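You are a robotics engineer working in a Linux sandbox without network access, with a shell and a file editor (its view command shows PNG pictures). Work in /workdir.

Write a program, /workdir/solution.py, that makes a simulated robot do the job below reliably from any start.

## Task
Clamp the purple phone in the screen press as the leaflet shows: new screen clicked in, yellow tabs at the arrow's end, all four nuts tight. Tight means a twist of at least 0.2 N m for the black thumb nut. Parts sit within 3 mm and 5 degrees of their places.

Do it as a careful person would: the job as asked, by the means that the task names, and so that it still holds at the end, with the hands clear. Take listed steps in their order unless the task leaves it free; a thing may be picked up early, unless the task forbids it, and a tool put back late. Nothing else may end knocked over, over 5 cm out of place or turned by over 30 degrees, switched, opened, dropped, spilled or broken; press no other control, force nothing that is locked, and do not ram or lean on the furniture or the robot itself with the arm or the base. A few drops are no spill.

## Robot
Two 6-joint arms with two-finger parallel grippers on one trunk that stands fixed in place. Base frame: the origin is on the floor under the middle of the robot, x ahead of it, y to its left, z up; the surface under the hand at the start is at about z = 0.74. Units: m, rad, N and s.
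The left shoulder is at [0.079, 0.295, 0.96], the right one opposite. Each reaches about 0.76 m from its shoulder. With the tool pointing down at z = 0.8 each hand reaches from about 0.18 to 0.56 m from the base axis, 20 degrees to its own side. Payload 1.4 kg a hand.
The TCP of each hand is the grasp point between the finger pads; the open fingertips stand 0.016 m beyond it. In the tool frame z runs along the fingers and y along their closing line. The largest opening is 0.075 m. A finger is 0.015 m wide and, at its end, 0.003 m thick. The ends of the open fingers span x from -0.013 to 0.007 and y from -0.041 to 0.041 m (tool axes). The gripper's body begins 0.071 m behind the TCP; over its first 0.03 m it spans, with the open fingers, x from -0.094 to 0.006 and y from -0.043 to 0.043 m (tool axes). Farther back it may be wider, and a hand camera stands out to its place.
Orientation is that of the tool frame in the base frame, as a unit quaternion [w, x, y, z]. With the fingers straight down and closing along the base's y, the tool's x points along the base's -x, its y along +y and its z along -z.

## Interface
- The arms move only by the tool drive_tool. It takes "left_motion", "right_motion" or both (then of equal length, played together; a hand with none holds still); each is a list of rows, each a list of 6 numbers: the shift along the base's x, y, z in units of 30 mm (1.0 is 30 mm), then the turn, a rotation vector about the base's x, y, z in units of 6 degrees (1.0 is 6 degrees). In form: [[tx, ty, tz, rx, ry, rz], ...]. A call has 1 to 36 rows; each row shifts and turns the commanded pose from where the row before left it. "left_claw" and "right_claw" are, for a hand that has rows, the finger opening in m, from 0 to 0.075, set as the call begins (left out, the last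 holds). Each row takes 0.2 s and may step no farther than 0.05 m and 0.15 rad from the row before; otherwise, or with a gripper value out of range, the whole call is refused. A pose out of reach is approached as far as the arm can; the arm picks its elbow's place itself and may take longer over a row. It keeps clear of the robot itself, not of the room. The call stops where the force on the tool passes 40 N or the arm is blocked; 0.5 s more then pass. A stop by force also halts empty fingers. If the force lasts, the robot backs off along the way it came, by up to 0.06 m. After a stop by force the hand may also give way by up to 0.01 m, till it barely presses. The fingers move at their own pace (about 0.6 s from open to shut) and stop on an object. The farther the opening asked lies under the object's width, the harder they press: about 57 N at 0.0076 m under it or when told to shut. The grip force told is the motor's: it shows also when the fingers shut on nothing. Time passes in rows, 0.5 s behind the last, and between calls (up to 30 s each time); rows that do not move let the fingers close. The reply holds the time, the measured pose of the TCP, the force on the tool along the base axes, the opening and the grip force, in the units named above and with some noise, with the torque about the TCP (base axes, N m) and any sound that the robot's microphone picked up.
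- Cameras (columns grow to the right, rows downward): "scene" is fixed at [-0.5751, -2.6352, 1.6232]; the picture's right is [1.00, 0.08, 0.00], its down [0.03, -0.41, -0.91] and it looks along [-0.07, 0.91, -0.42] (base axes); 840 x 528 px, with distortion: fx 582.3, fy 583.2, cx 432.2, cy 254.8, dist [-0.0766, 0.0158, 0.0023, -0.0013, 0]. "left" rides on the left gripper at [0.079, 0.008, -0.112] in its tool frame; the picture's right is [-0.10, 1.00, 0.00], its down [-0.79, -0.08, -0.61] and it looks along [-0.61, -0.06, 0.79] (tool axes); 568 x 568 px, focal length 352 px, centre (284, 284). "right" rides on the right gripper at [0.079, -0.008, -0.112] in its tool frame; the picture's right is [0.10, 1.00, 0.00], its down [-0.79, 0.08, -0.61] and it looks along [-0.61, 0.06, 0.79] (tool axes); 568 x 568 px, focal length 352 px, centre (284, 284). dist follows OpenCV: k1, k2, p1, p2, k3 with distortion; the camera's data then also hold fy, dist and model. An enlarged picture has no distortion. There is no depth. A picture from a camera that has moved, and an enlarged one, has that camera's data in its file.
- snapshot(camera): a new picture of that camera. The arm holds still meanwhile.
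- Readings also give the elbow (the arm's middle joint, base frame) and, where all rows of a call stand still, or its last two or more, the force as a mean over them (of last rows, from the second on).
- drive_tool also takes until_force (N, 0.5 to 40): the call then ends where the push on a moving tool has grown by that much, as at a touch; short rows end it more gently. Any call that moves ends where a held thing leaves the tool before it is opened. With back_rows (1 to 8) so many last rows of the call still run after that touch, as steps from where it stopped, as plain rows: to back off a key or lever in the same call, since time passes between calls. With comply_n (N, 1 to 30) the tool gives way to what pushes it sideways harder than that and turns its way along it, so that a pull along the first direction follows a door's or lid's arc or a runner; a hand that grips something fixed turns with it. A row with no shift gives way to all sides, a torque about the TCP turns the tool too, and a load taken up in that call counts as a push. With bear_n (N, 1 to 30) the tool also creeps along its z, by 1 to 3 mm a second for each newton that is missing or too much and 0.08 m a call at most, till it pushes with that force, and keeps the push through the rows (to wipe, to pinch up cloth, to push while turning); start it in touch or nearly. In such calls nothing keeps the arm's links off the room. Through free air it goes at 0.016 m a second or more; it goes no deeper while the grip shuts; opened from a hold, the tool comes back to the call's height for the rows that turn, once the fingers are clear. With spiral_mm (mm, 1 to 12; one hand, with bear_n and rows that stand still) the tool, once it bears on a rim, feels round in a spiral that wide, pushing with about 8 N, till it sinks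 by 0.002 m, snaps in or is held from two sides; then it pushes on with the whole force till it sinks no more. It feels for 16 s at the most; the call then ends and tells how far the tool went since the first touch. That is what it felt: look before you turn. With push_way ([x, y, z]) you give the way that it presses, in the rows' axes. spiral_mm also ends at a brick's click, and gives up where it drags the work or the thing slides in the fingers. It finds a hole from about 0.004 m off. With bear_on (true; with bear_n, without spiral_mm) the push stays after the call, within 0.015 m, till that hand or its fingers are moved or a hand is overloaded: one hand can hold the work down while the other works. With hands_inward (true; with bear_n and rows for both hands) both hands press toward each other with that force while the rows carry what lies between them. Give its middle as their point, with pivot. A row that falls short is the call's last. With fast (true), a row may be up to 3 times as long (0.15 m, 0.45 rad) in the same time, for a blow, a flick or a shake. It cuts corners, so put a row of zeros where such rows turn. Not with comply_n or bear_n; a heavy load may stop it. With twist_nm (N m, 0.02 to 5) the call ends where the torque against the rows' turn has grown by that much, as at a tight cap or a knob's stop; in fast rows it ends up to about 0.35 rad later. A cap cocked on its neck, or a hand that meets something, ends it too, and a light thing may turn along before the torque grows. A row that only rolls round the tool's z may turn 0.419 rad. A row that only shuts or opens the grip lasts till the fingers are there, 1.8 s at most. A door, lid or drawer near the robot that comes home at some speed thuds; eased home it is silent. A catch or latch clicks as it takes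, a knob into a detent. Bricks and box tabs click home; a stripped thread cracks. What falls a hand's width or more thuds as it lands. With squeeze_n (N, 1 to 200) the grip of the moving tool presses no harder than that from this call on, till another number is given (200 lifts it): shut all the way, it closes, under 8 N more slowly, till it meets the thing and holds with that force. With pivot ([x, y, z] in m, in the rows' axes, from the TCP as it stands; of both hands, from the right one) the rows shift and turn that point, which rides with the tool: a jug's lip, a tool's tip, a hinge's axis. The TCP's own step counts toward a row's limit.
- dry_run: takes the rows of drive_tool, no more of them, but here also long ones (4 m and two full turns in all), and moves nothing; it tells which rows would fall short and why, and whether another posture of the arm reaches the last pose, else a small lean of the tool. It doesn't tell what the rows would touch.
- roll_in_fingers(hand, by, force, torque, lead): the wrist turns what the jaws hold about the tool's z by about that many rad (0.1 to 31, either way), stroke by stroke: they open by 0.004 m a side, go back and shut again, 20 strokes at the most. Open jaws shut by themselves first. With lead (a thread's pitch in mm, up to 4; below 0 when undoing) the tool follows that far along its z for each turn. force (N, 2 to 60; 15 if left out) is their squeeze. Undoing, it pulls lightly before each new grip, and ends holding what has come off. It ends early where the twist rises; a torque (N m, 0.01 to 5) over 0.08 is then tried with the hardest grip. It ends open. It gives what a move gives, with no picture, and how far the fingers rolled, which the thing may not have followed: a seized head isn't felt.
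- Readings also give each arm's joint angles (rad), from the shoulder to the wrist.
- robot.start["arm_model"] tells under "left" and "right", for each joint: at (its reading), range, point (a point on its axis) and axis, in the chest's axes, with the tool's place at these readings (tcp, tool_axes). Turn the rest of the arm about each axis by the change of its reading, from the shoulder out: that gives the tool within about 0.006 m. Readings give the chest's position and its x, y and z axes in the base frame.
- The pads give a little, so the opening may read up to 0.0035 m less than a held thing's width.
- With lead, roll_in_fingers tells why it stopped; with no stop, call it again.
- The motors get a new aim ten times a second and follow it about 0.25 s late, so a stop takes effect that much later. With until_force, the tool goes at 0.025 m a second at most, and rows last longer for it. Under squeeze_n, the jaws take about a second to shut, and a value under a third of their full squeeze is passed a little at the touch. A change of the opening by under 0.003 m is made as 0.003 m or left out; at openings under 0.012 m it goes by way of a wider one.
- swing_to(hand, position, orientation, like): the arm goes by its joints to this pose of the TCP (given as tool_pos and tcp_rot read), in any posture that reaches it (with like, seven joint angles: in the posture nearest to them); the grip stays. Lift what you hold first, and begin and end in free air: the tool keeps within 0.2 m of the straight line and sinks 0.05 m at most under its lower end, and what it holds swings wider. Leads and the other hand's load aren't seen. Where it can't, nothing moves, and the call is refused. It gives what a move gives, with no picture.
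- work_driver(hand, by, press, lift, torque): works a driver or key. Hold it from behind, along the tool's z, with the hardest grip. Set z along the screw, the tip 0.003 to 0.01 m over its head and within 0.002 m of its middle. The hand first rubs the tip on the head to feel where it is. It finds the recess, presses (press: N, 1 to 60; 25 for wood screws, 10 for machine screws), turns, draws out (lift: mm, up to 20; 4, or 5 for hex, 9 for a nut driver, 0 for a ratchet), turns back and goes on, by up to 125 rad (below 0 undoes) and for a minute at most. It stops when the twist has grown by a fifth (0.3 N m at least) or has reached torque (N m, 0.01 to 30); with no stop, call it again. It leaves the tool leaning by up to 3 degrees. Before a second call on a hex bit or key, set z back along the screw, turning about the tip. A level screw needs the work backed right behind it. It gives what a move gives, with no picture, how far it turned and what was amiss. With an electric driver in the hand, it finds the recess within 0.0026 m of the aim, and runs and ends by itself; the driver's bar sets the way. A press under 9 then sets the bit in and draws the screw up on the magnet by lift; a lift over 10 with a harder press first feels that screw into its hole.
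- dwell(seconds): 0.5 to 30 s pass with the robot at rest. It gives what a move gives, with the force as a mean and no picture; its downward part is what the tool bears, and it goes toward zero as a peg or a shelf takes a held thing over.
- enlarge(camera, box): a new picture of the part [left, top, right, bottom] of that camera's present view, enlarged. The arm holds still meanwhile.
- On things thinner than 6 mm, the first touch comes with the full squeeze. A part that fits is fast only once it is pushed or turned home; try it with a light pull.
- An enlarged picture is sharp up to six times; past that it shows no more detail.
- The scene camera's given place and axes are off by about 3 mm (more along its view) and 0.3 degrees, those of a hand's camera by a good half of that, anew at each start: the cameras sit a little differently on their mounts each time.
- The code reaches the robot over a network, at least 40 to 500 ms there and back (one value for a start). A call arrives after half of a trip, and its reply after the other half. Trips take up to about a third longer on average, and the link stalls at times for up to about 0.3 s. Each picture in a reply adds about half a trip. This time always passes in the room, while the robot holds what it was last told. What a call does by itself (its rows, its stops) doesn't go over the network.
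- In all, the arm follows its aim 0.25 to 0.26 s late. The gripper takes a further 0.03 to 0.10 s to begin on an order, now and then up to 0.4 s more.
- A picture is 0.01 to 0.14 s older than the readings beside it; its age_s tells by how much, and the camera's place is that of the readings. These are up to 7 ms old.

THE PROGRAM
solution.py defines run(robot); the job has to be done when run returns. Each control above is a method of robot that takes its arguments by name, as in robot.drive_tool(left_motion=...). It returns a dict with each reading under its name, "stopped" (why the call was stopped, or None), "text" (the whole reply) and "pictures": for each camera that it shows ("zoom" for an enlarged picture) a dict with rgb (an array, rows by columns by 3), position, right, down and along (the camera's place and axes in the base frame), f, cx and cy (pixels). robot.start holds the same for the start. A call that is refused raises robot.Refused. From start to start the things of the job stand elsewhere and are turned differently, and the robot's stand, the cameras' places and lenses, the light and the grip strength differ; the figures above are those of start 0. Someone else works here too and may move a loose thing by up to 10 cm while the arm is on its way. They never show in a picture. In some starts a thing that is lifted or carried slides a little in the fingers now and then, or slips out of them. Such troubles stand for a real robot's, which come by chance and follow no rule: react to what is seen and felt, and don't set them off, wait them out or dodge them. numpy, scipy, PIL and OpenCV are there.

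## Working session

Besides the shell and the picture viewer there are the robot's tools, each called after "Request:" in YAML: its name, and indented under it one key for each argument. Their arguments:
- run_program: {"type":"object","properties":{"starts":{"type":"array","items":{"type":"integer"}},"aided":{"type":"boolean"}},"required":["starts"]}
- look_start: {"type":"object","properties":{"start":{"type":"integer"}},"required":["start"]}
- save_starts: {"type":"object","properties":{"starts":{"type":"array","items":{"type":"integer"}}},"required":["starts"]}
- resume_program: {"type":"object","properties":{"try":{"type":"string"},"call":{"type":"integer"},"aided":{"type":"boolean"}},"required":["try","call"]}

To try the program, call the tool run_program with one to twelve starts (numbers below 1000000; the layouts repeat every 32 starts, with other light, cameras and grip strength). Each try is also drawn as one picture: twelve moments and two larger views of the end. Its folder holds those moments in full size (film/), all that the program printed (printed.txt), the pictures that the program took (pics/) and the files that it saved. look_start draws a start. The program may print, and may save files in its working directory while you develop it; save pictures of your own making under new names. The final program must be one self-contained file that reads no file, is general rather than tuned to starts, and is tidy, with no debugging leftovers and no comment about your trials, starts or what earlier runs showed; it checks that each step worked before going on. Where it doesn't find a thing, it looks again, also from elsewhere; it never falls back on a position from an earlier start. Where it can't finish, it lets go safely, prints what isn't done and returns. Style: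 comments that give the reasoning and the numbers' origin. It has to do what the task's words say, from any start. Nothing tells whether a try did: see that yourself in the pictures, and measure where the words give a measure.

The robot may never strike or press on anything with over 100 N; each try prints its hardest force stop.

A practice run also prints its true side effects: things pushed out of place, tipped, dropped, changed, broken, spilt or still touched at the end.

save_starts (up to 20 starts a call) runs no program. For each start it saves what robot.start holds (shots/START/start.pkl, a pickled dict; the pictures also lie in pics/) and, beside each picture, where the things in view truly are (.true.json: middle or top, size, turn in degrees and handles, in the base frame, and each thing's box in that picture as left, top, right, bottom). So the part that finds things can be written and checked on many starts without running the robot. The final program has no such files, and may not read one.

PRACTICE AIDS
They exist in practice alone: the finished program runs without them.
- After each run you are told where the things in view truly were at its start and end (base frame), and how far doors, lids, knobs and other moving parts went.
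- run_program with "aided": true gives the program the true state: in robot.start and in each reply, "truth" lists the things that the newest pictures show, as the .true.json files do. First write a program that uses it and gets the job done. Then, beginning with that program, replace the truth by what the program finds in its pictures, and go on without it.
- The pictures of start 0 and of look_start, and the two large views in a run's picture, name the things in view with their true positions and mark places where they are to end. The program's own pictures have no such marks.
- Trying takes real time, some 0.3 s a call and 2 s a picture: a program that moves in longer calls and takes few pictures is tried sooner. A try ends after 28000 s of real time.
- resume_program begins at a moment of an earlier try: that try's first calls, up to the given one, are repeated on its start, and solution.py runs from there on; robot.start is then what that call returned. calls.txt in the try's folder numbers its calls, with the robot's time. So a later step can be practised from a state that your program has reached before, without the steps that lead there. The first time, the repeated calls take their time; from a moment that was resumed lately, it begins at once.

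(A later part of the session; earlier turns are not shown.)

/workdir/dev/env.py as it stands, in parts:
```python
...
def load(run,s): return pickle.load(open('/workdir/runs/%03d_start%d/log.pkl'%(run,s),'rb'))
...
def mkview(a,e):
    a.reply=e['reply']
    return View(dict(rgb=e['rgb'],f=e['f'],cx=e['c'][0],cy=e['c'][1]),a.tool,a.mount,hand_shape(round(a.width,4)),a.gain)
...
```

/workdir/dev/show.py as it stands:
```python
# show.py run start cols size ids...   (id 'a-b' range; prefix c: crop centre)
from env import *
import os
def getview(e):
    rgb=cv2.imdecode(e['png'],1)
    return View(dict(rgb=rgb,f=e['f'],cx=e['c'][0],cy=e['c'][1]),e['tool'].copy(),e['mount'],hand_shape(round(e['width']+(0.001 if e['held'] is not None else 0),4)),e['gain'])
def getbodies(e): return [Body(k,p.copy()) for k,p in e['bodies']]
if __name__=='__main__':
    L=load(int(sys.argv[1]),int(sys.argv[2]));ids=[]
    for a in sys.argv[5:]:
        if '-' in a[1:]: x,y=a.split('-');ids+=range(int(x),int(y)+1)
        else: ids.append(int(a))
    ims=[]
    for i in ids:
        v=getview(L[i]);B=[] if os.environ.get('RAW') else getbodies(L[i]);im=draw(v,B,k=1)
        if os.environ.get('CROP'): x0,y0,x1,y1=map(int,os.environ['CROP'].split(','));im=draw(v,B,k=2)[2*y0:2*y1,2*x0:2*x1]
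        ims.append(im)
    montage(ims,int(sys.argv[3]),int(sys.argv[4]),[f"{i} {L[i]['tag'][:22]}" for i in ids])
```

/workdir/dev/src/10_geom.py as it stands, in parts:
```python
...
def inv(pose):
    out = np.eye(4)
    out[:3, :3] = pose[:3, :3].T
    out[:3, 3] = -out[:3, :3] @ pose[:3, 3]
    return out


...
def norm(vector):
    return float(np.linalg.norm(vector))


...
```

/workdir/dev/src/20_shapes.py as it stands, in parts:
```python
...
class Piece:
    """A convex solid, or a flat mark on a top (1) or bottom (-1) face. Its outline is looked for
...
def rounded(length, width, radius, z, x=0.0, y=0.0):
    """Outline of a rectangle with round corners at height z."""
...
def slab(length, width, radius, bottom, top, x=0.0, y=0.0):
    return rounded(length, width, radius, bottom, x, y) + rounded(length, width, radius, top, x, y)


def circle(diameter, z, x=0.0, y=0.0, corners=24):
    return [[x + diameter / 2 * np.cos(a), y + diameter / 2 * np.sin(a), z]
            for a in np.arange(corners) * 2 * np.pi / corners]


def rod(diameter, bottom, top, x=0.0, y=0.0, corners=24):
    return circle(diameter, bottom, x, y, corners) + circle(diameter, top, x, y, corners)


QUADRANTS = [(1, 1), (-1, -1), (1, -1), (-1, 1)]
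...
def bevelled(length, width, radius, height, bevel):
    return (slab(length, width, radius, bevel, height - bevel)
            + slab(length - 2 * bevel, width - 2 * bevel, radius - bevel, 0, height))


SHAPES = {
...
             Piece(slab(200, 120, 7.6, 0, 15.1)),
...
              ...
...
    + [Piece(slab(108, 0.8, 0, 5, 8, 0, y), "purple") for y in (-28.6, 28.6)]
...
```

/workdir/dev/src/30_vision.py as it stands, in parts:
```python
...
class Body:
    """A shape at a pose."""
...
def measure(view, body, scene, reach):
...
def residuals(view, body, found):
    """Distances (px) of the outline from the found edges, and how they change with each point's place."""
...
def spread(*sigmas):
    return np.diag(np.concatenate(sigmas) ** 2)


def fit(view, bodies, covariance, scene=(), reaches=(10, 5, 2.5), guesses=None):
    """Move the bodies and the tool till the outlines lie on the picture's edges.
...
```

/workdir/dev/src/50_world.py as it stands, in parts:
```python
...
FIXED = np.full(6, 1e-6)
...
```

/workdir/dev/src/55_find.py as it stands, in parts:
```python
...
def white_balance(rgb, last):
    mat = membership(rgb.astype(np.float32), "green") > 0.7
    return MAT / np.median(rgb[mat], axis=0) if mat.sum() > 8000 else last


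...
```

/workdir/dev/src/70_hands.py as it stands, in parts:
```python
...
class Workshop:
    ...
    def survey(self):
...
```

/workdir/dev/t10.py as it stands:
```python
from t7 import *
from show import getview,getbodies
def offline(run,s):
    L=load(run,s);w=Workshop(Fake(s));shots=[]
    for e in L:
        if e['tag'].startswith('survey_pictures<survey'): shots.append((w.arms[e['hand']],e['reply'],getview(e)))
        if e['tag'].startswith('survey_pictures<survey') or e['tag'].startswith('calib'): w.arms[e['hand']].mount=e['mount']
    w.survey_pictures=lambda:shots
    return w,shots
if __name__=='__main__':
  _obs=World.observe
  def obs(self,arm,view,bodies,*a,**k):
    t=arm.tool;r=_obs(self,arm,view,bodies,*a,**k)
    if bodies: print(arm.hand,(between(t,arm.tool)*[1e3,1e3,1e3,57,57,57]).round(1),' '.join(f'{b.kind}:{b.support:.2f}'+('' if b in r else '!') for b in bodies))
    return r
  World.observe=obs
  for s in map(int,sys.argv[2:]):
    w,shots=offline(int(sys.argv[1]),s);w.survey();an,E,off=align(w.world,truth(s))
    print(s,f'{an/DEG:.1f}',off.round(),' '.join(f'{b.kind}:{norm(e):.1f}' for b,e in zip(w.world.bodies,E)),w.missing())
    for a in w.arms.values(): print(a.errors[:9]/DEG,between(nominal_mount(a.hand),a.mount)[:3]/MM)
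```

View /workdir/dev/v.png

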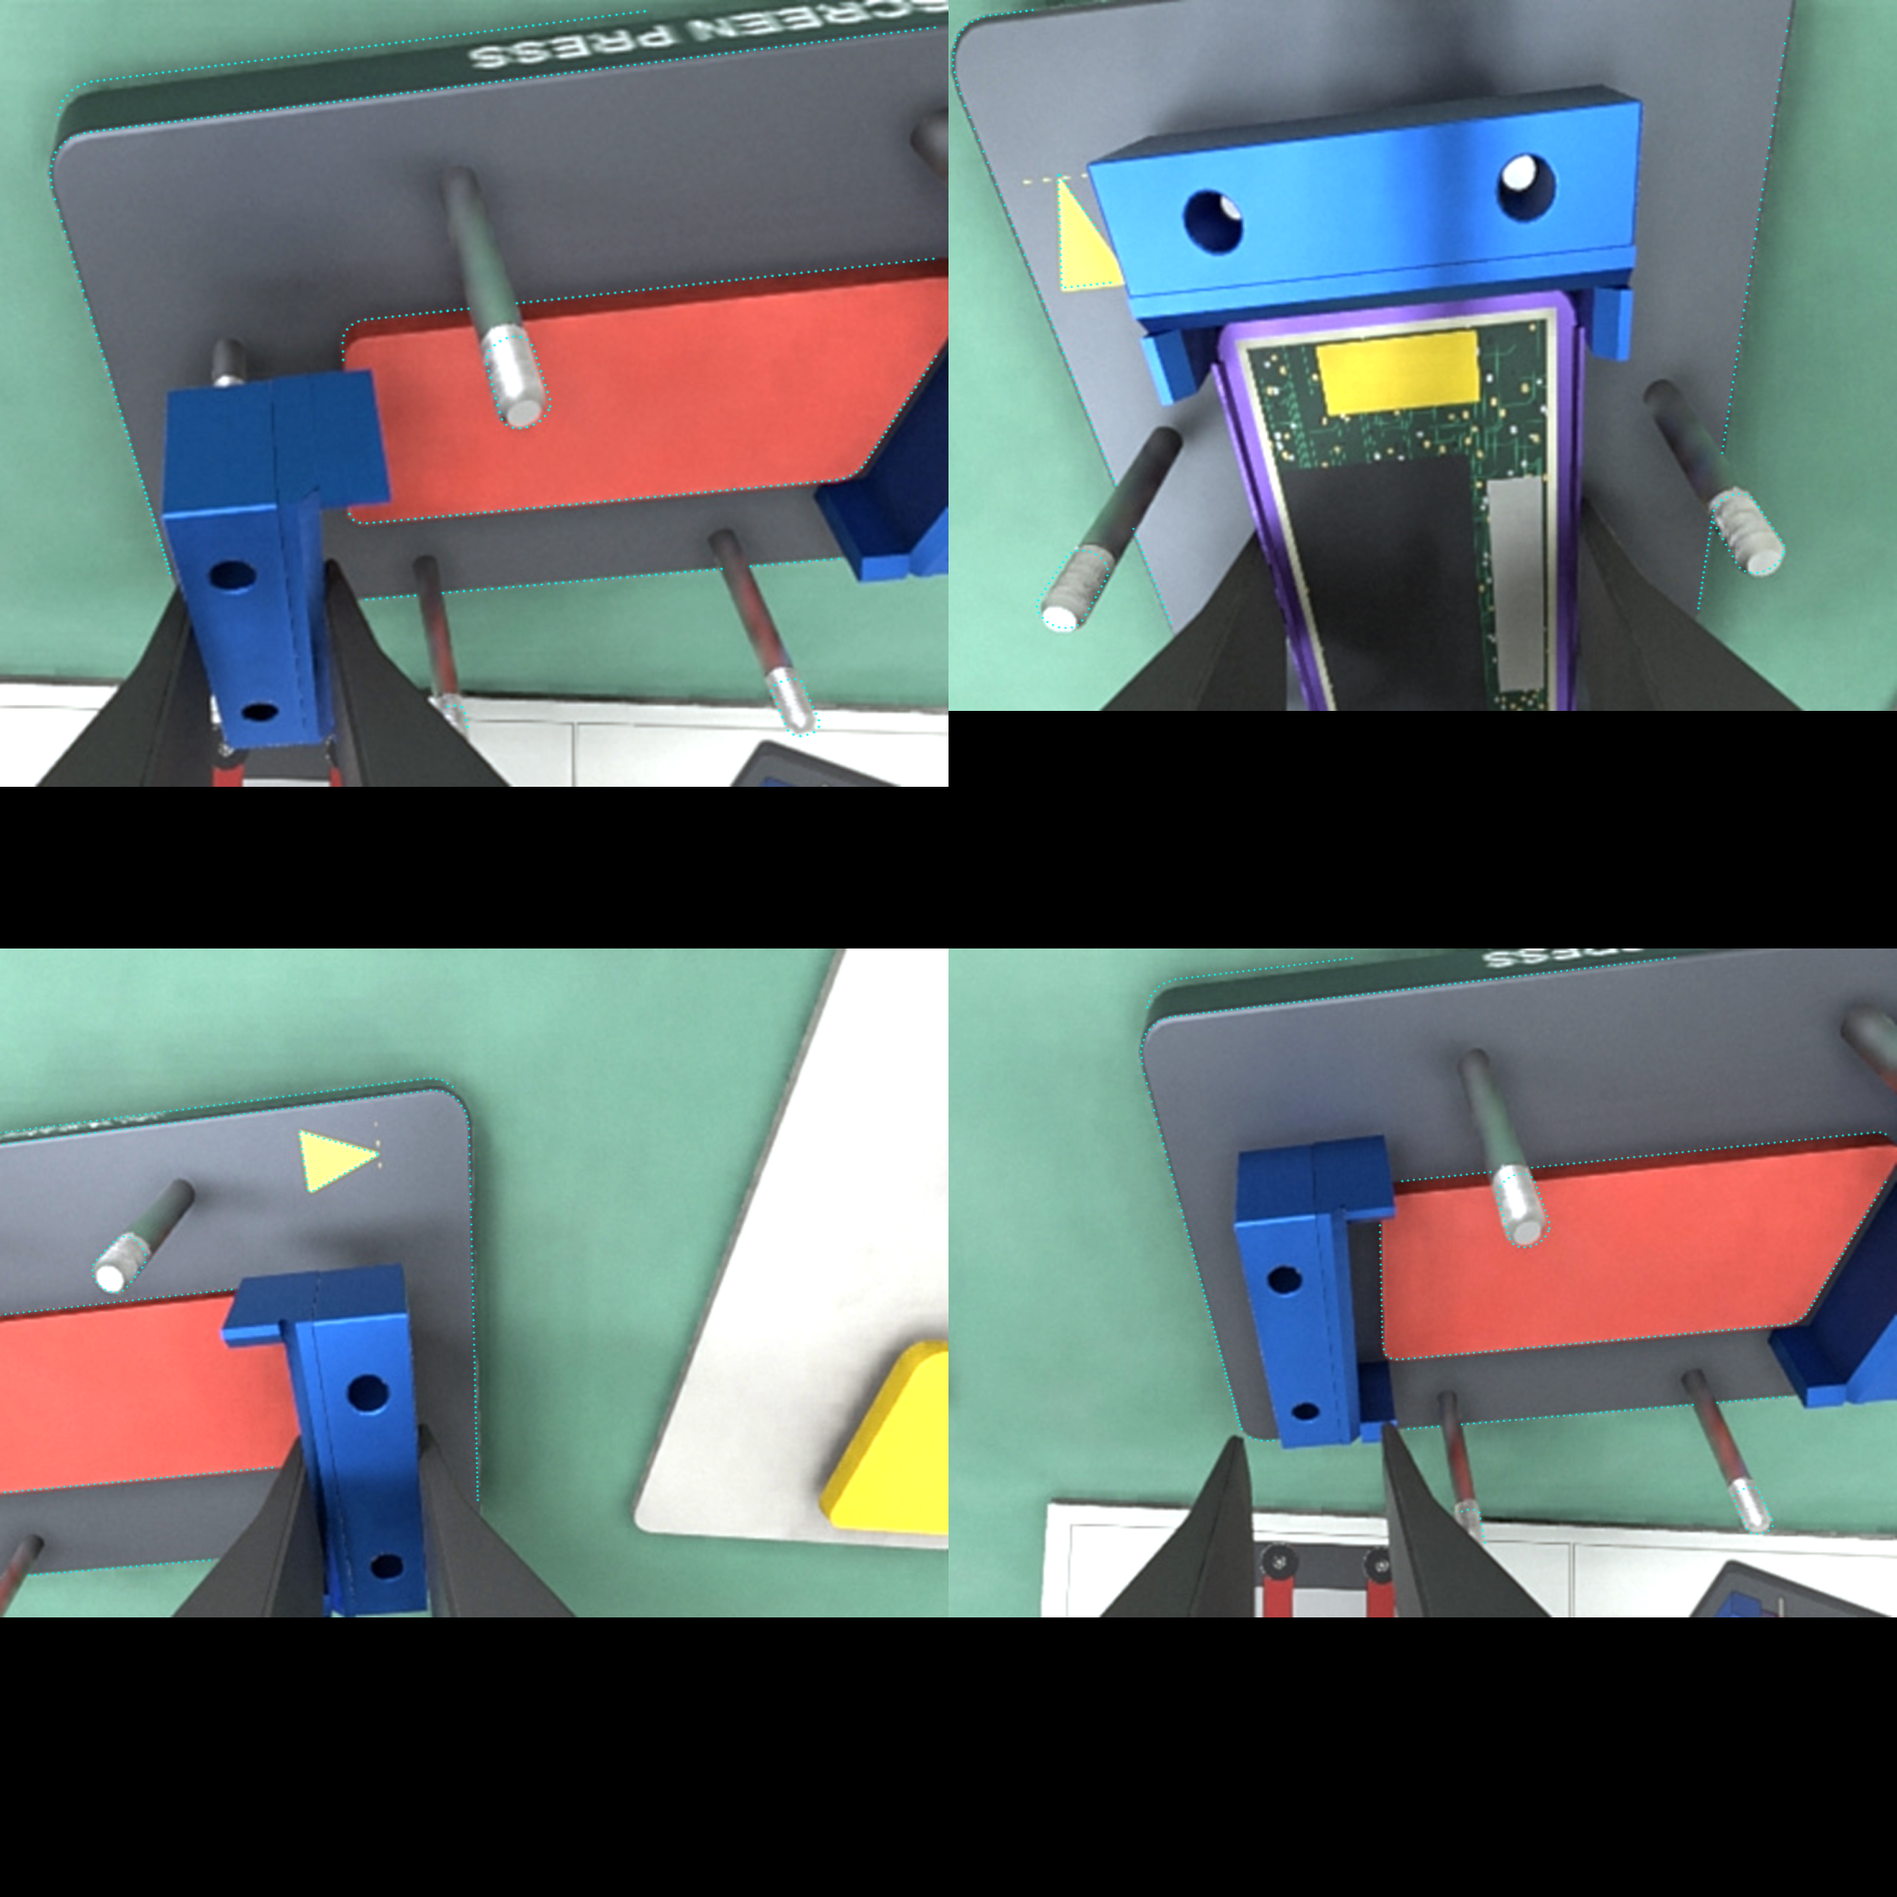

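```bash
cd /workdir/dev; cat > bundle.py <<'EOF'
from t10 import *
def Q(f): return [f(i,j) for i,j in QUADRANTS]
MODELS={
'base':(dict(bl=109.8,bw=47.7,bt=21.5,br=4,ax=-80.4,ax2=-64,ay=-49,aw=6.1,ow=119.4,oz=15.3,orr=7.6,ll=200,lw=120,lz=1.5,sx=36,sy=46,st=70,sb=58,sd=6,sc=1.2),
  lambda p:[Piece(slab(p['bl'],p['bw'],p['br'],16,p['bt']),'red'),Piece([[p['ax'],p['ay'],16],[p['ax2'],p['ay']-p['aw'],16],[p['ax2'],p['ay']+p['aw'],16]],'yellow',1),
    Piece(slab(199,119,7.6,2,15)),Piece(rounded(199.4,p['ow'],p['orr'],p['oz']),'grey',1),Piece(rounded(p['ll'],p['lw'],7.6,p['lz']),'dark',1)]
    +Q(lambda i,j:Piece(rod(p['sd'],p['sb'],p['st']-p['sc'],i*p['sx'],j*p['sy'],16)+circle(4.2,p['st'],i*p['sx'],j*p['sy'],16),'steel'))+Q(lambda i,j:Piece(rod(5.4,16,57,i*36,j*46,8)))+SHAPES['base'][-4:]),
'stop':(dict(x0=-15.5,x1=5.9,c=2.6,wi=29.6,wc=2.9,wz=23,hx=-7.6,hy=20,hd=7.3,h=26,xw=15.5),
  lambda p:[Piece([[x,y,z] for y in(-34,34) for x,z in[(p['x0'],0),(p['x0'],p['h']),(p['x1']-p['c'],p['h']),(p['x1'],p['h']-p['c']),(p['x1'],0)]],'blue')]
    +[Piece([[x,s*y,z] for x in(p['x1'],-p['x0']) for y,z in[(p['wi'],0),(p['wi'],p['wz']),(p['wi']+p['wc'],p['h']),(34,p['h']),(34,0)]],'blue') for s in(1,-1)]
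    +[Piece(circle(p['hd'],p['h'],p['hx'],y*p['hy']),'dark',1) for y in(-1,1)]),
'phone':(dict(l=124,r=8.2,b=1,tl=12.1,tw=25,tx=-49.4,tz=6.2,il=114,iw=50,iz=6.2,h=6.2,ll=108,lw=42,lo=0.1),
  lambda p:[Piece(bevelled(p['l'],58,p['r'],p['h'],p['b']),'purple'),Piece(rounded(p['tl'],p['tw'],0,p['tz'],p['tx']),'yellow',1),Piece(rounded(p['il'],p['iw'],0,p['iz']),'unpurple',1)]
    +[Piece(slab(p['ll'],.8,0,5,8,0,s*(28.6-p['lo'])),'purple') for s in(-1,1)]+[Piece(slab(.8,p['lw'],0,5,8,s*(61.6-p['lo']),0),'purple') for s in(-1,1)]),
'screen':(dict(l=120,r=6.2,b=.8,tl=11.9,tw=25,tx=-49.4,tz=3),lambda p:[Piece(bevelled(p['l'],54,p['r'],3,p['b']),'dark'),Piece(rounded(p['tl'],p['tw'],0,p['tz'],p['tx']),'yellow',1)]),
'pad':(dict(l=122,r=5.9,b=.5,h=8),lambda p:[Piece(bevelled(p['l'],56,p['r'],p['h'],p['b']),'yellow')]),
'bar':(dict(w=20,h=10,hx=46,hd=8),lambda p:[Piece(slab(114,p['w'],0,0,p['h']),'red')]+[Piece(circle(p['hd'],p['h'],s*p['hx']),'dark',1) for s in(-1,1)]),
}
def weights(piece,P):
    V=piece.points;W=np.zeros((len(P),len(V)));a,b=np.triu_indices(len(V),1);D=V[b]-V[a];dd=(D*D).sum(1)+1e-18
    for k,p in enumerate(P):
        t=np.clip(((p-V[a])*D).sum(1)/dd,0,1);d=np.linalg.norm(V[a]+t[:,None]*D-p,axis=1)+1e-6*np.sqrt(dd);m=d.argmin();W[k,a[m]]+=1-t[m];W[k,b[m]]+=t[m]
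    return W
def solve(kind,items,iters=4,bias=0.3):
    p0,make=MODELS[kind];p=dict(p0);names=list(p);groups=sorted(set(x.colour for x in make(p) if x.colour));nb=len(groups);bs=np.zeros(nb)
    for it in range(iters):
        pcs=make(p);d=[[(b.points-a.points)/.01 for a,b in zip(pcs,make({**p,n:p[n]+.01}))] for n in names]
        H=np.diag([1/.8**2]*len(names)+[1/bias**2]*nb);g=-H@np.r_[[p[n]-p0[n] for n in names],bs];sup=[];rs=[]
        for v,b,scene in items:
            b.pieces=pcs;t=v.tool;fit(v,[b],spread(np.full(3,.004),np.full(3,.02),FIXED),scene,(4,2.5));v.tool=t
            if b.support<.6 or b.samples<40: continue
            f=measure(v,b,scene,2.5);e,G,Wd=residuals(v,b,f);Gb=G@b.pose[:3,:3];J=np.zeros((len(e),len(names)+nb))
            for k in set(f[4]):
                m=f[4]==k;W=weights(pcs[k],f[0][m]);J[m,len(names)+groups.index(pcs[k].colour)]=1
                for j in range(len(names)): J[m,j]=((W@d[j][k])*Gb[m]).sum(1)
            e=e+J[:,len(names):]@bs
            K=np.c_[G,np.cross(Wd-b.pose[:3,3],G)];w=f[3]/(1+(e/.8)**2)**2/4
            A=K.T@(w[:,None]*K)+np.diag([1/.004**2]*3+[1/.02**2]*3);B=K.T@(w[:,None]*J);Ai=np.linalg.inv(A)
            H+=J.T@(w[:,None]*J)-B.T@Ai@B;g-=J.T@(w*e)-B.T@Ai@(K.T@(w*e));sup.append(b.support);rs.append(np.median(abs(e)))
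        s=np.linalg.solve(H,g);bs+=s[len(names):]
        for n,x in zip(names,s): p[n]+=x
    sd=np.sqrt(np.diag(np.linalg.inv(H)))
    print(kind,len(sup),f'sup {np.mean(sup):.2f} med {np.mean(rs):.2f}',' '.join(f'{n}={p[n]:.2f}({x:.2f})' for n,x in zip(names,sd)),dict(zip(groups,bs.round(2).tolist())))
def gather(logs,surveys):
    items={k:[] for k in MODELS}
    for r,s,ids in logs:
        L=load(r,s)
        for i in ids or range(len(L)):
            e=L[i]
            if not e['tag'].startswith('glance'): continue
            v=getview(e);B=getbodies(e)
            for b in B:
                if b.kind in items and norm((b.pose-v.tool)[:2,3])<.2: items[b.kind].append((v,b,B))
    for s in surveys:
        w,A,L=survey(s,verbose=False)
        for i in (1,2,3,7,8):
            e=L[i];a=A[e['hand']];a.gain=white_balance(e['rgb'],a.gain);v=mkview(a,e);B=[Body(b.kind,b.pose.copy()) for b in w.bodies]
            for b in B:
                if b.kind in items: items[b.kind].append((v,b,B))
    return items
if __name__=='__main__':
    items=gather([(15,0,None),(16,0,range(5))],(0,3,5,6,14,16,30))
    for k in MODELS: solve(k,items[k]);solve(k,items[k],bias=.001)
EOF
time python3 bundle.py
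```

```text
base 60 sup 0.87 med 0.20 bl=109.71(0.23) bw=47.75(0.20) bt=21.66(0.19) br=3.97(0.39) ax=-80.42(0.32) ax2=-64.20(0.13) ay=-49.19(0.08) aw=6.07(0.16) ow=118.94(0.11) oz=14.97(0.12) orr=7.25(0.25) ll=199.86(0.29) lw=119.87(0.18) lz=2.75(0.24) sx=35.94(0.08) sy=46.15(0.08) st=70.24(0.19) sb=56.57(0.18) sd=5.97(0.12) sc=1.74(0.27) {'dark': 0.17, 'grey': 0.14, 'red': -0.07, 'steel': -0.11, 'yellow': 0.17}
base 60 sup 0.87 med 0.15 bl=109.54(0.18) bw=47.69(0.15) bt=21.62(0.19) br=3.97(0.37) ax=-80.57(0.25) ax2=-64.10(0.10) ay=-49.20(0.07) aw=6.19(0.10) ow=119.10(0.10) oz=15.02(0.12) orr=7.49(0.23) ll=199.86(0.22) lw=119.97(0.17) lz=2.71(0.22) sx=35.91(0.08) sy=46.11(0.08) st=70.07(0.19) sb=56.60(0.19) sd=5.88(0.08) sc=1.73(0.29) {'dark': 0.0, 'grey': 0.0, 'red': -0.0, 'steel': -0.0, 'yellow': 0.0}
stop 60 sup 0.89 med 0.19 x0=-15.48(0.05) x1=5.95(0.07) c=2.73(0.25) wi=29.70(0.14) wc=2.82(0.42) wz=23.04(0.29) hx=-7.52(0.06) hy=20.17(0.05) hd=7.89(0.12) h=26.02(0.19) xw=15.50(0.80) {'blue': -0.01, 'dark': -0.69}
stop 61 sup 0.95 med 0.19 x0=-15.45(0.04) x1=5.93(0.06) c=2.84(0.23) wi=29.69(0.12) wc=2.84(0.42) wz=23.02(0.28) hx=-7.53(0.06) hy=20.16(0.05) hd=7.36(0.07) h=25.99(0.17) xw=15.50(0.80) {'blue': -0.0, 'dark': -0.0}
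phone 25 sup 0.82 med 0.26 l=124.00(0.38) r=8.65(0.35) b=0.89(0.46) tl=12.25(0.56) tw=25.03(0.61) tx=-49.14(0.35) tz=6.36(0.55) il=113.98(0.34) iw=49.84(0.22) iz=6.89(0.16) h=7.30(0.43) ll=107.71(0.52) lw=41.99(0.74) lo=-0.21(0.12) {'purple': -0.22, 'unpurple': 0.15, 'yellow': 0.04}
phone 26 sup 0.88 med 0.23 l=123.98(0.37) r=8.57(0.33) b=0.88(0.45) tl=12.24(0.09) tw=25.23(0.15) tx=-49.37(0.18) tz=6.62(0.38) il=114.32(0.30) iw=50.05(0.15) iz=6.97(0.15) h=7.06(0.42) ll=107.72(0.47) lw=41.99(0.74) lo=-0.13(0.09) {'purple': -0.0, 'unpurple': 0.0, 'yellow': 0.0}
screen 17 sup 0.92 med 0.10 l=120.00(0.31) r=6.27(0.30) b=0.65(0.35) tl=11.82(0.19) tw=25.13(0.24) tx=-49.83(0.18) tz=2.75(0.29) {'dark': -0.03, 'yellow': 0.14}
screen 17 sup 0.92 med 0.09 l=119.99(0.31) r=6.30(0.30) b=0.79(0.26) tl=11.93(0.11) tw=25.23(0.18) tx=-49.77(0.17) tz=2.70(0.29) {'dark': -0.0, 'yellow': 0.0}
pad 12 sup 0.96 med 0.09 l=122.10(0.47) r=6.05(0.46) b=0.57(0.50) h=7.97(0.71) {'yellow': -0.0}
pad 12 sup 0.96 med 0.08 l=122.05(0.44) r=6.04(0.46) b=0.53(0.42) h=7.99(0.69) {'yellow': -0.0}
bar 35 sup 0.96 med 0.10 w=19.65(0.24) h=9.69(0.40) hx=46.22(0.18) hd=7.53(0.44) {'dark': -0.24, 'red': -0.03}
bar 35 sup 0.97 med 0.10 w=19.62(0.18) h=9.67(0.33) hx=46.21(0.17) hd=7.15(0.22) {'dark': -0.0, 'red': -0.0}
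real	1m46.634s
user	1m45.068s
sys	0m1.456s
```

```bash
cd /workdir; ls; ls dev dev/src; wc -l dev/src/*.py dev/*.py; cat dev/build.sh dev/resume.sh
```

```text
__pycache__
dev
pics
runs
shots
solution.py
start0
dev:
base0.py
blob.py
build.sh
bundle.py
calib.py
camerr.py
collect_arm.py
d1.py
d2.py
d3.py
d4.py
d_survey.py
dbg.py
env.py
errdata.pkl
init.pkl
kin.py
kin0.py
layouts.png
layouts.py
lm.py
m.py
models0.py
resume.sh
show.py
src
t1.py
t10.py
t11.py
t12.py
t2.py
t3.py
t4.py
t5.py
t6.py
t7.py
t8.py
t9.py
v.png

dev/src:
10_geom.py
20_shapes.py
30_vision.py
40_arm.py
50_world.py
55_find.py
57_map.py
60_plan.py
70_hands.py
   160 dev/src/10_geom.py
   129 dev/src/20_shapes.py
   253 dev/src/30_vision.py
   155 dev/src/40_arm.py
    83 dev/src/50_world.py
   155 dev/src/55_find.py
    63 dev/src/57_map.py
   113 dev/src/60_plan.py
   315 dev/src/70_hands.py
    23 dev/base0.py
     1 dev/blob.py
    63 dev/bundle.py
    40 dev/calib.py
    25 dev/camerr.py
    41 dev/collect_arm.py
     8 dev/d1.py
    21 dev/d2.py
    29 dev/d3.py
    22 dev/d4.py
    17 dev/d_survey.py
    88 dev/dbg.py
    20 dev/env.py
    55 dev/kin.py
    18 dev/kin0.py
    26 dev/layouts.py
    17 dev/lm.py
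    15 dev/m.py
    49 dev/models0.py
    18 dev/show.py
    14 dev/t1.py
    20 dev/t10.py
    15 dev/t11.py
     6 dev/t12.py
     5 dev/t2.py
    17 dev/t3.py
    33 dev/t4.py
    45 dev/t5.py
    23 dev/t6.py
    25 dev/t7.py
    17 dev/t8.py
    12 dev/t9.py
  2254 total
#!/bin/bash
# build.sh [extra files]: concatenate the sources (and test drivers) into solution.py
cd /workdir; cat dev/src/*.py "$@" > solution.py; python3 -m py_compile solution.py
#!/bin/bash
# resume.sh statefile driver
cd /workdir
python3 - "$1" <<'PY'
import sys,zlib,base64,pickle
raw=open(sys.argv[1],'rb').read()
open('/workdir/dev/blob.py','w').write('BLOB=%r\n'%base64.b64encode(zlib.compress(raw)).decode())
print('call',pickle.loads(raw)['call'])
PY
dev/build.sh dev/dbg.py dev/blob.py $2
```

```bash
cd /workdir/dev/src; cat 10_geom.py 20_shapes.py
```

```text
from functools import lru_cache
from itertools import product

import cv2
import numpy as np
from scipy.ndimage import gaussian_filter1d
from scipy.spatial import ConvexHull
from scipy.spatial.transform import Rotation

MM = 1e-3
DEG = np.pi / 180
UP = np.array([0.0, 0.0, 1.0])


# ---------------------------------------------------------------- poses (4 x 4 matrices)

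def rot_x(a):
    c, s = np.cos(a), np.sin(a)
    return np.array([[1, 0, 0, 0], [0, c, -s, 0], [0, s, c, 0], [0, 0, 0, 1.0]])


def rot_y(a):
    c, s = np.cos(a), np.sin(a)
    return np.array([[c, 0, s, 0], [0, 1, 0, 0], [-s, 0, c, 0], [0, 0, 0, 1.0]])


def rot_z(a):
    c, s = np.cos(a), np.sin(a)
    return np.array([[c, -s, 0, 0], [s, c, 0, 0], [0, 0, 1, 0], [0, 0, 0, 1.0]])


def shift(x=0.0, y=0.0, z=0.0):
    pose = np.eye(4)
    pose[:3, 3] = x, y, z
    return pose


def flat(x, y, z, yaw):
    """Pose of a thing that lies level."""
    return shift(x, y, z) @ rot_z(yaw)


def inv(pose):
    out = np.eye(4)
    out[:3, :3] = pose[:3, :3].T
    out[:3, 3] = -out[:3, :3] @ pose[:3, 3]
    return out


def apply(pose, points):
    return np.asarray(points, float) @ pose[:3, :3].T + pose[:3, 3]


def moved(pose, step):
    """The pose shifted by step[:3] and turned about its own origin by step[3:], in the outer axes."""
    out = pose.copy()
    out[:3, :3] = cv2.Rodrigues(np.array(step[3:], float))[0] @ pose[:3, :3]
    out[:3, 3] += step[:3]
    return out


def between(start, end):
    """The step that takes start to end: moved(start, step) == end."""
    turn = Rotation.from_matrix(end[:3, :3] @ start[:3, :3].T).as_rotvec()
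    return np.r_[end[:3, 3] - start[:3, 3], turn]


def raised(pose, height):
    return shift(z=height) @ pose


def yaw_of(pose):
    return np.arctan2(pose[1, 0], pose[0, 0])


def tilt_of(pose):
    return np.arccos(np.clip(pose[2, 2], -1, 1))


def wrap(angle):
    return (angle + np.pi) % (2 * np.pi) - np.pi


def norm(vector):
    return float(np.linalg.norm(vector))


def pointing(yaw, pitch=0.0, lean=0.0):
    """Tool axes: straight down, then leaned about its x, pitched about the closing line
    (above zero the camera's side dips) and turned about the vertical."""
    return rot_z(yaw) @ rot_y(-pitch) @ rot_x(lean) @ np.diag([-1.0, 1, -1, 1])


# ---------------------------------------------------------------- the arms' links
# Lengths and ranges are those of robot.start["arm_model"], turned to the upright posture.
# Joints: swivel, shoulder, elbow, wrist pitch, wrist yaw, roll; the right arm mirrors the left.

SIDE = {"left": 1, "right": -1}
UPPER_ARM, FOREARM, ELBOW_OFFSET = 0.264, 0.245, 0.06
WRIST, HAND, CRANK = 0.074, 0.1663, 0.044
STRETCHED = np.arctan2(ELBOW_OFFSET, FOREARM)
JOINT_LOW = np.array([-2.583, -1.536, -np.inf, -1.536, 0.035, -2.059])
JOINT_HIGH = np.array([3.019, 2.059, 3.054, 1.536, 3.107, 2.059])


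def swivel_axis(hand):
    return np.array([0.06, 0.3 * SIDE[hand], 0.96])


def link_frames(hand, q):
    """The frame behind each joint, and last the tool's."""
    side = SIDE[hand]
    steps = [shift(*swivel_axis(hand)) @ rot_z(-side * q[0]),
             shift(0.02) @ rot_y(q[1]),
             shift(z=UPPER_ARM) @ rot_y(q[2]),
             shift(-ELBOW_OFFSET, 0, FOREARM) @ rot_y(q[3]),
             shift(z=WRIST) @ rot_x(-side * (q[4] - np.pi / 2)),
             rot_z(-side * q[5]),
             shift(CRANK, 0, HAND)]
    frames = steps[:1]
    for step in steps[1:]:
        frames.append(frames[-1] @ step)
    return frames


def forward(hand, q):
    return link_frames(hand, q)[-1]


def inverse(hand, pose):
    """Joint angles (elbow up) for a tool pose; out of reach the elbow comes out bent backwards."""
    side = SIDE[hand]
    wrist = apply(pose, [-CRANK, 0, -HAND]) - swivel_axis(hand)
    swivel = np.arctan2(wrist[1], wrist[0])
    m = rot_z(-swivel) @ pose
    pitch = np.arctan2(m[0, 2], m[2, 2]) % (2 * np.pi)
    out = np.hypot(wrist[0], wrist[1]) - 0.02 - WRIST * np.sin(pitch)
    up = wrist[2] - WRIST * np.cos(pitch)
    lower = np.hypot(ELBOW_OFFSET, FOREARM)
    cosine = (out ** 2 + up ** 2 - UPPER_ARM ** 2 - lower ** 2) / (2 * UPPER_ARM * lower)
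    bend = np.arccos(max(cosine, -1)) if cosine <= 1 else -np.sqrt(2 * (cosine - 1))
    shoulder = np.arctan2(out, up) - np.arctan2(lower * np.sin(bend), UPPER_ARM + lower * np.cos(bend))
    return np.array([-side * swivel, shoulder, bend + STRETCHED, pitch - shoulder - bend - STRETCHED,
                     np.pi / 2 + side * np.arcsin(np.clip(m[1, 2], -1, 1)), -side * np.arctan2(m[1, 0], m[1, 1])])


def room(q):
    """Room to the nearest joint limit in rad. The arm stops 0.13 rad short of full stretch,
    and the room there is counted in length: 0.1 stands for 15 mm of reach."""
    bend = q[2] - STRETCHED
    return min(np.min(q - JOINT_LOW), np.min(JOINT_HIGH - q), 0.43 * (bend * abs(bend) - 0.13 ** 2))


def gravity_torques(hand, q):
    """Rough load (N m) on shoulder, elbow and wrist pitch; the links bend in step with it."""
    frames = link_frames(hand, q)
    masses = [(1, [0, 0, 0.13], 1.5), (2, [-0.05, 0, 0.12], 1.0), (3, [0, 0, 0.05], 0.45), (5, [0, 0, 0.07], 1.1)]
    outward = frames[0][:3, 0]
    return np.array([sum(9.8 * mass * outward @ (apply(frames[link], centre) - frames[joint][:3, 3])
                         for link, centre, mass in masses if link >= joint) for joint in (1, 2, 3)])


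# ---------------------------------------------------------------- shapes

class Piece:
    """A convex solid, or a flat mark on a top (1) or bottom (-1) face. Its outline is looked for
    in the given colour."""

    def __init__(self, points_mm, colour=None, mark=0):
        self.points = np.array(points_mm, float) * MM
        self.colour, self.mark = colour, mark
        self.planes = None
        if not mark:
            planes = ConvexHull(self.points).equations
            self.planes = planes[np.unique(planes.round(5), axis=0, return_index=True)[1]]


def rounded(length, width, radius, z, x=0.0, y=0.0):
    """Outline of a rectangle with round corners at height z."""
    points = []
    for quarter, (sx, sy) in enumerate([(1, 1), (-1, 1), (-1, -1), (1, -1)]):
        for a in np.linspace(quarter, quarter + 1, 5 if radius else 1) * np.pi / 2:
            points.append([x + sx * (length / 2 - radius) + radius * np.cos(a),
                           y + sy * (width / 2 - radius) + radius * np.sin(a), z])
    return points


def slab(length, width, radius, bottom, top, x=0.0, y=0.0):
    return rounded(length, width, radius, bottom, x, y) + rounded(length, width, radius, top, x, y)


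def circle(diameter, z, x=0.0, y=0.0, corners=24):
    return [[x + diameter / 2 * np.cos(a), y + diameter / 2 * np.sin(a), z]
            for a in np.arange(corners) * 2 * np.pi / corners]


def rod(diameter, bottom, top, x=0.0, y=0.0, corners=24):
    return circle(diameter, bottom, x, y, corners) + circle(diameter, top, x, y, corners)


QUADRANTS = [(1, 1), (-1, -1), (1, -1), (-1, 1)]

# All sizes are in mm, measured by fitting these shapes to enlarged hand-camera pictures. Each origin
# is the middle of the underside. The arrow and the yellow tabs lie towards -x, a stop's wings towards +x.
TABLE = 0.74
PLATE_TOP, BED_TOP, STUD_TOP = 16.0, 22.0, 70.0
PIN_X, STUD_X, STUD_Y, STOP_HOLE_X = 76.0, 36.0, 46.0, -7.6
NUT_HEAD, NUT_TOP = 6.7, 17.0


def bevelled(length, width, radius, height, bevel):
    return (slab(length, width, radius, bevel, height - bevel)
            + slab(length - 2 * bevel, width - 2 * bevel, radius - bevel, 0, height))


SHAPES = {
    "base": [Piece(slab(109.8, 47.7, 4, PLATE_TOP, BED_TOP - 0.8), "red"),
             Piece([[-80.4, -49, PLATE_TOP], [-64, -55.1, PLATE_TOP], [-64, -42.9, PLATE_TOP]], "yellow", mark=1),
             Piece(slab(200, 120, 7.6, 0, 15.1)),
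             Piece(rounded(199.2, 118.9, 7.6, 15.3), "grey", mark=1),
             Piece(rounded(200, 120, 7.6, 0), "dark", mark=1)]
    + [Piece(rod(6, 59, STUD_TOP - 0.8, i * STUD_X, j * STUD_Y, 16) + circle(4.4, STUD_TOP, i * STUD_X, j * STUD_Y, 16),
             "steel") for i, j in QUADRANTS]
    + [Piece(rod(5.6, PLATE_TOP, 58.5, i * STUD_X, j * STUD_Y, 8)) for i, j in QUADRANTS]
    + [Piece(rod(5, PLATE_TOP, 27.3, i * PIN_X, j * 20, 8)) for i, j in QUADRANTS],
    "stop": [Piece([[x, y, z] for y in (-34, 34) for x, z in [(-15.5, 0), (-15.5, 26), (3.3, 26), (5.9, 23.3), (5.9, 0)]],
                   "blue")]
    + [Piece([[x, s * y, z] for x in (5.9, 15.5) for y, z in [(29.6, 0), (29.6, 23), (32.5, 26), (34, 26), (34, 0)]],
             "blue") for s in (1, -1)]
    + [Piece(circle(7.3, 26, STOP_HOLE_X, y), "dark", mark=1) for y in (-20, 20)],
    "phone": [Piece(bevelled(124, 58, 8.2, 6.2, 1), "purple"),
              Piece(rounded(12.1, 25, 0, 6.2, -49.4), "yellow", mark=1),
              Piece(rounded(114, 50, 0, 6.2), "unpurple", mark=1)]
    + [Piece(slab(108, 0.8, 0, 5, 8, 0, y), "purple") for y in (-28.6, 28.6)]
    + [Piece(slab(0.8, 42, 0, 5, 8, x, 0), "purple") for x in (-61.6, 61.6)],
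    "screen": [Piece(bevelled(120, 54.1, 6.2, 3, 0.8), "dark"),
               Piece(rounded(11.9, 25, 0, 3, -49.4), "yellow", mark=1)],
    "pad": [Piece(bevelled(122, 55.9, 5.9, 8, 0.5), "yellow")],
    "plate": [Piece(bevelled(123, 57, 6, 10, 0.5)), Piece(rounded(122.4, 56.4, 6, 10), "silver", mark=1)],
    "bar": [Piece(slab(114, 19.9, 0, 0, 10), "red")]
    + [Piece(circle(8, 10, x), "dark", mark=1) for x in (-STUD_Y, STUD_Y)],
    "nut": [Piece(rod(26, NUT_HEAD, NUT_TOP, corners=36), "dark"), Piece(rod(15, 0, NUT_HEAD), "dark"),
            Piece(circle(6.6, NUT_TOP), "dark", mark=1), Piece(circle(6.6, 0), "dark", mark=-1)],
    "leaflet": [Piece([[x, y, z] for y in (-300, 300) for x, z in [(0, 0), (200, 0), (180, 265)]])],
}
TWO_WAY = ("bar", "pad", "plate")   # these look and work the same when turned round

FINGERTIP = 16.0
# Cuts through a finger in the tool frame: z, x on the camera's side, x on the far side, thickness.
FINGER_CUTS = [(16, 5.0, -5.0, 1.6), (14, 6.0, -6.8, 2.8), (-12.6, 7.1, -26.1, 6.6), (-36, 8.2, -46, 15.1),
               (-54, 8.8, -68, 22)]

# A 45 mm case behind the lens, square to the camera's view.
CAMERA_CASE = Piece([[x, y, z] for y in (-32, 32) for x, z in [(59, -125), (97, -96), (119, -124), (81, -153)]])


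@lru_cache(maxsize=None)
def hand_shape(opening):
    """Both fingers, their slides, the gripper's body and the camera, for an opening in m."""
    half, pieces = opening / 2 / MM, []
    for s in (1, -1):
        cuts = [[[x, s * (half + y), z] for x in (near, far) for y in (0, thick)] for z, near, far, thick in FINGER_CUTS]
        pieces += [Piece(cuts[0] + cuts[1] + cuts[2], "dark"), Piece(cuts[2] + cuts[3], "dark"),
                   Piece(cuts[3] + cuts[4], "dark"), Piece(slab(103, 24, 0, -72, -51, -40.5, s * (half + 11)))]
    return pieces + [Piece(slab(104, 100, 0, -170, -60, -44)), CAMERA_CASE]


def solids(pieces, pose):
    """The convex pieces as they stand: corners, planes and the box round them."""
    back, out = inv(pose), []
    for piece in pieces:
        if not piece.mark:
            corners = apply(pose, piece.points)
            out.append((corners, piece.planes @ back, corners.min(0), corners.max(0)))
    return out


def gap(first, second, enough):
    """A lower bound for the distance between two lists of solids, followed up to enough."""
    least = enough
    if not first or not second:
        return least
    lows, highs = np.array([solid[2] for solid in second]), np.array([solid[3] for solid in second])
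    for corners, planes, low, high in first:
        for k in np.flatnonzero(np.maximum(lows - high, low - highs).max(1) < least):
            others, other_planes = second[k][:2]
            least = min(least, max((others @ planes[:, :3].T + planes[:, 3]).min(0).max(),
                                   (corners @ other_planes[:, :3].T + other_planes[:, 3]).min(0).max()))
    return least
```

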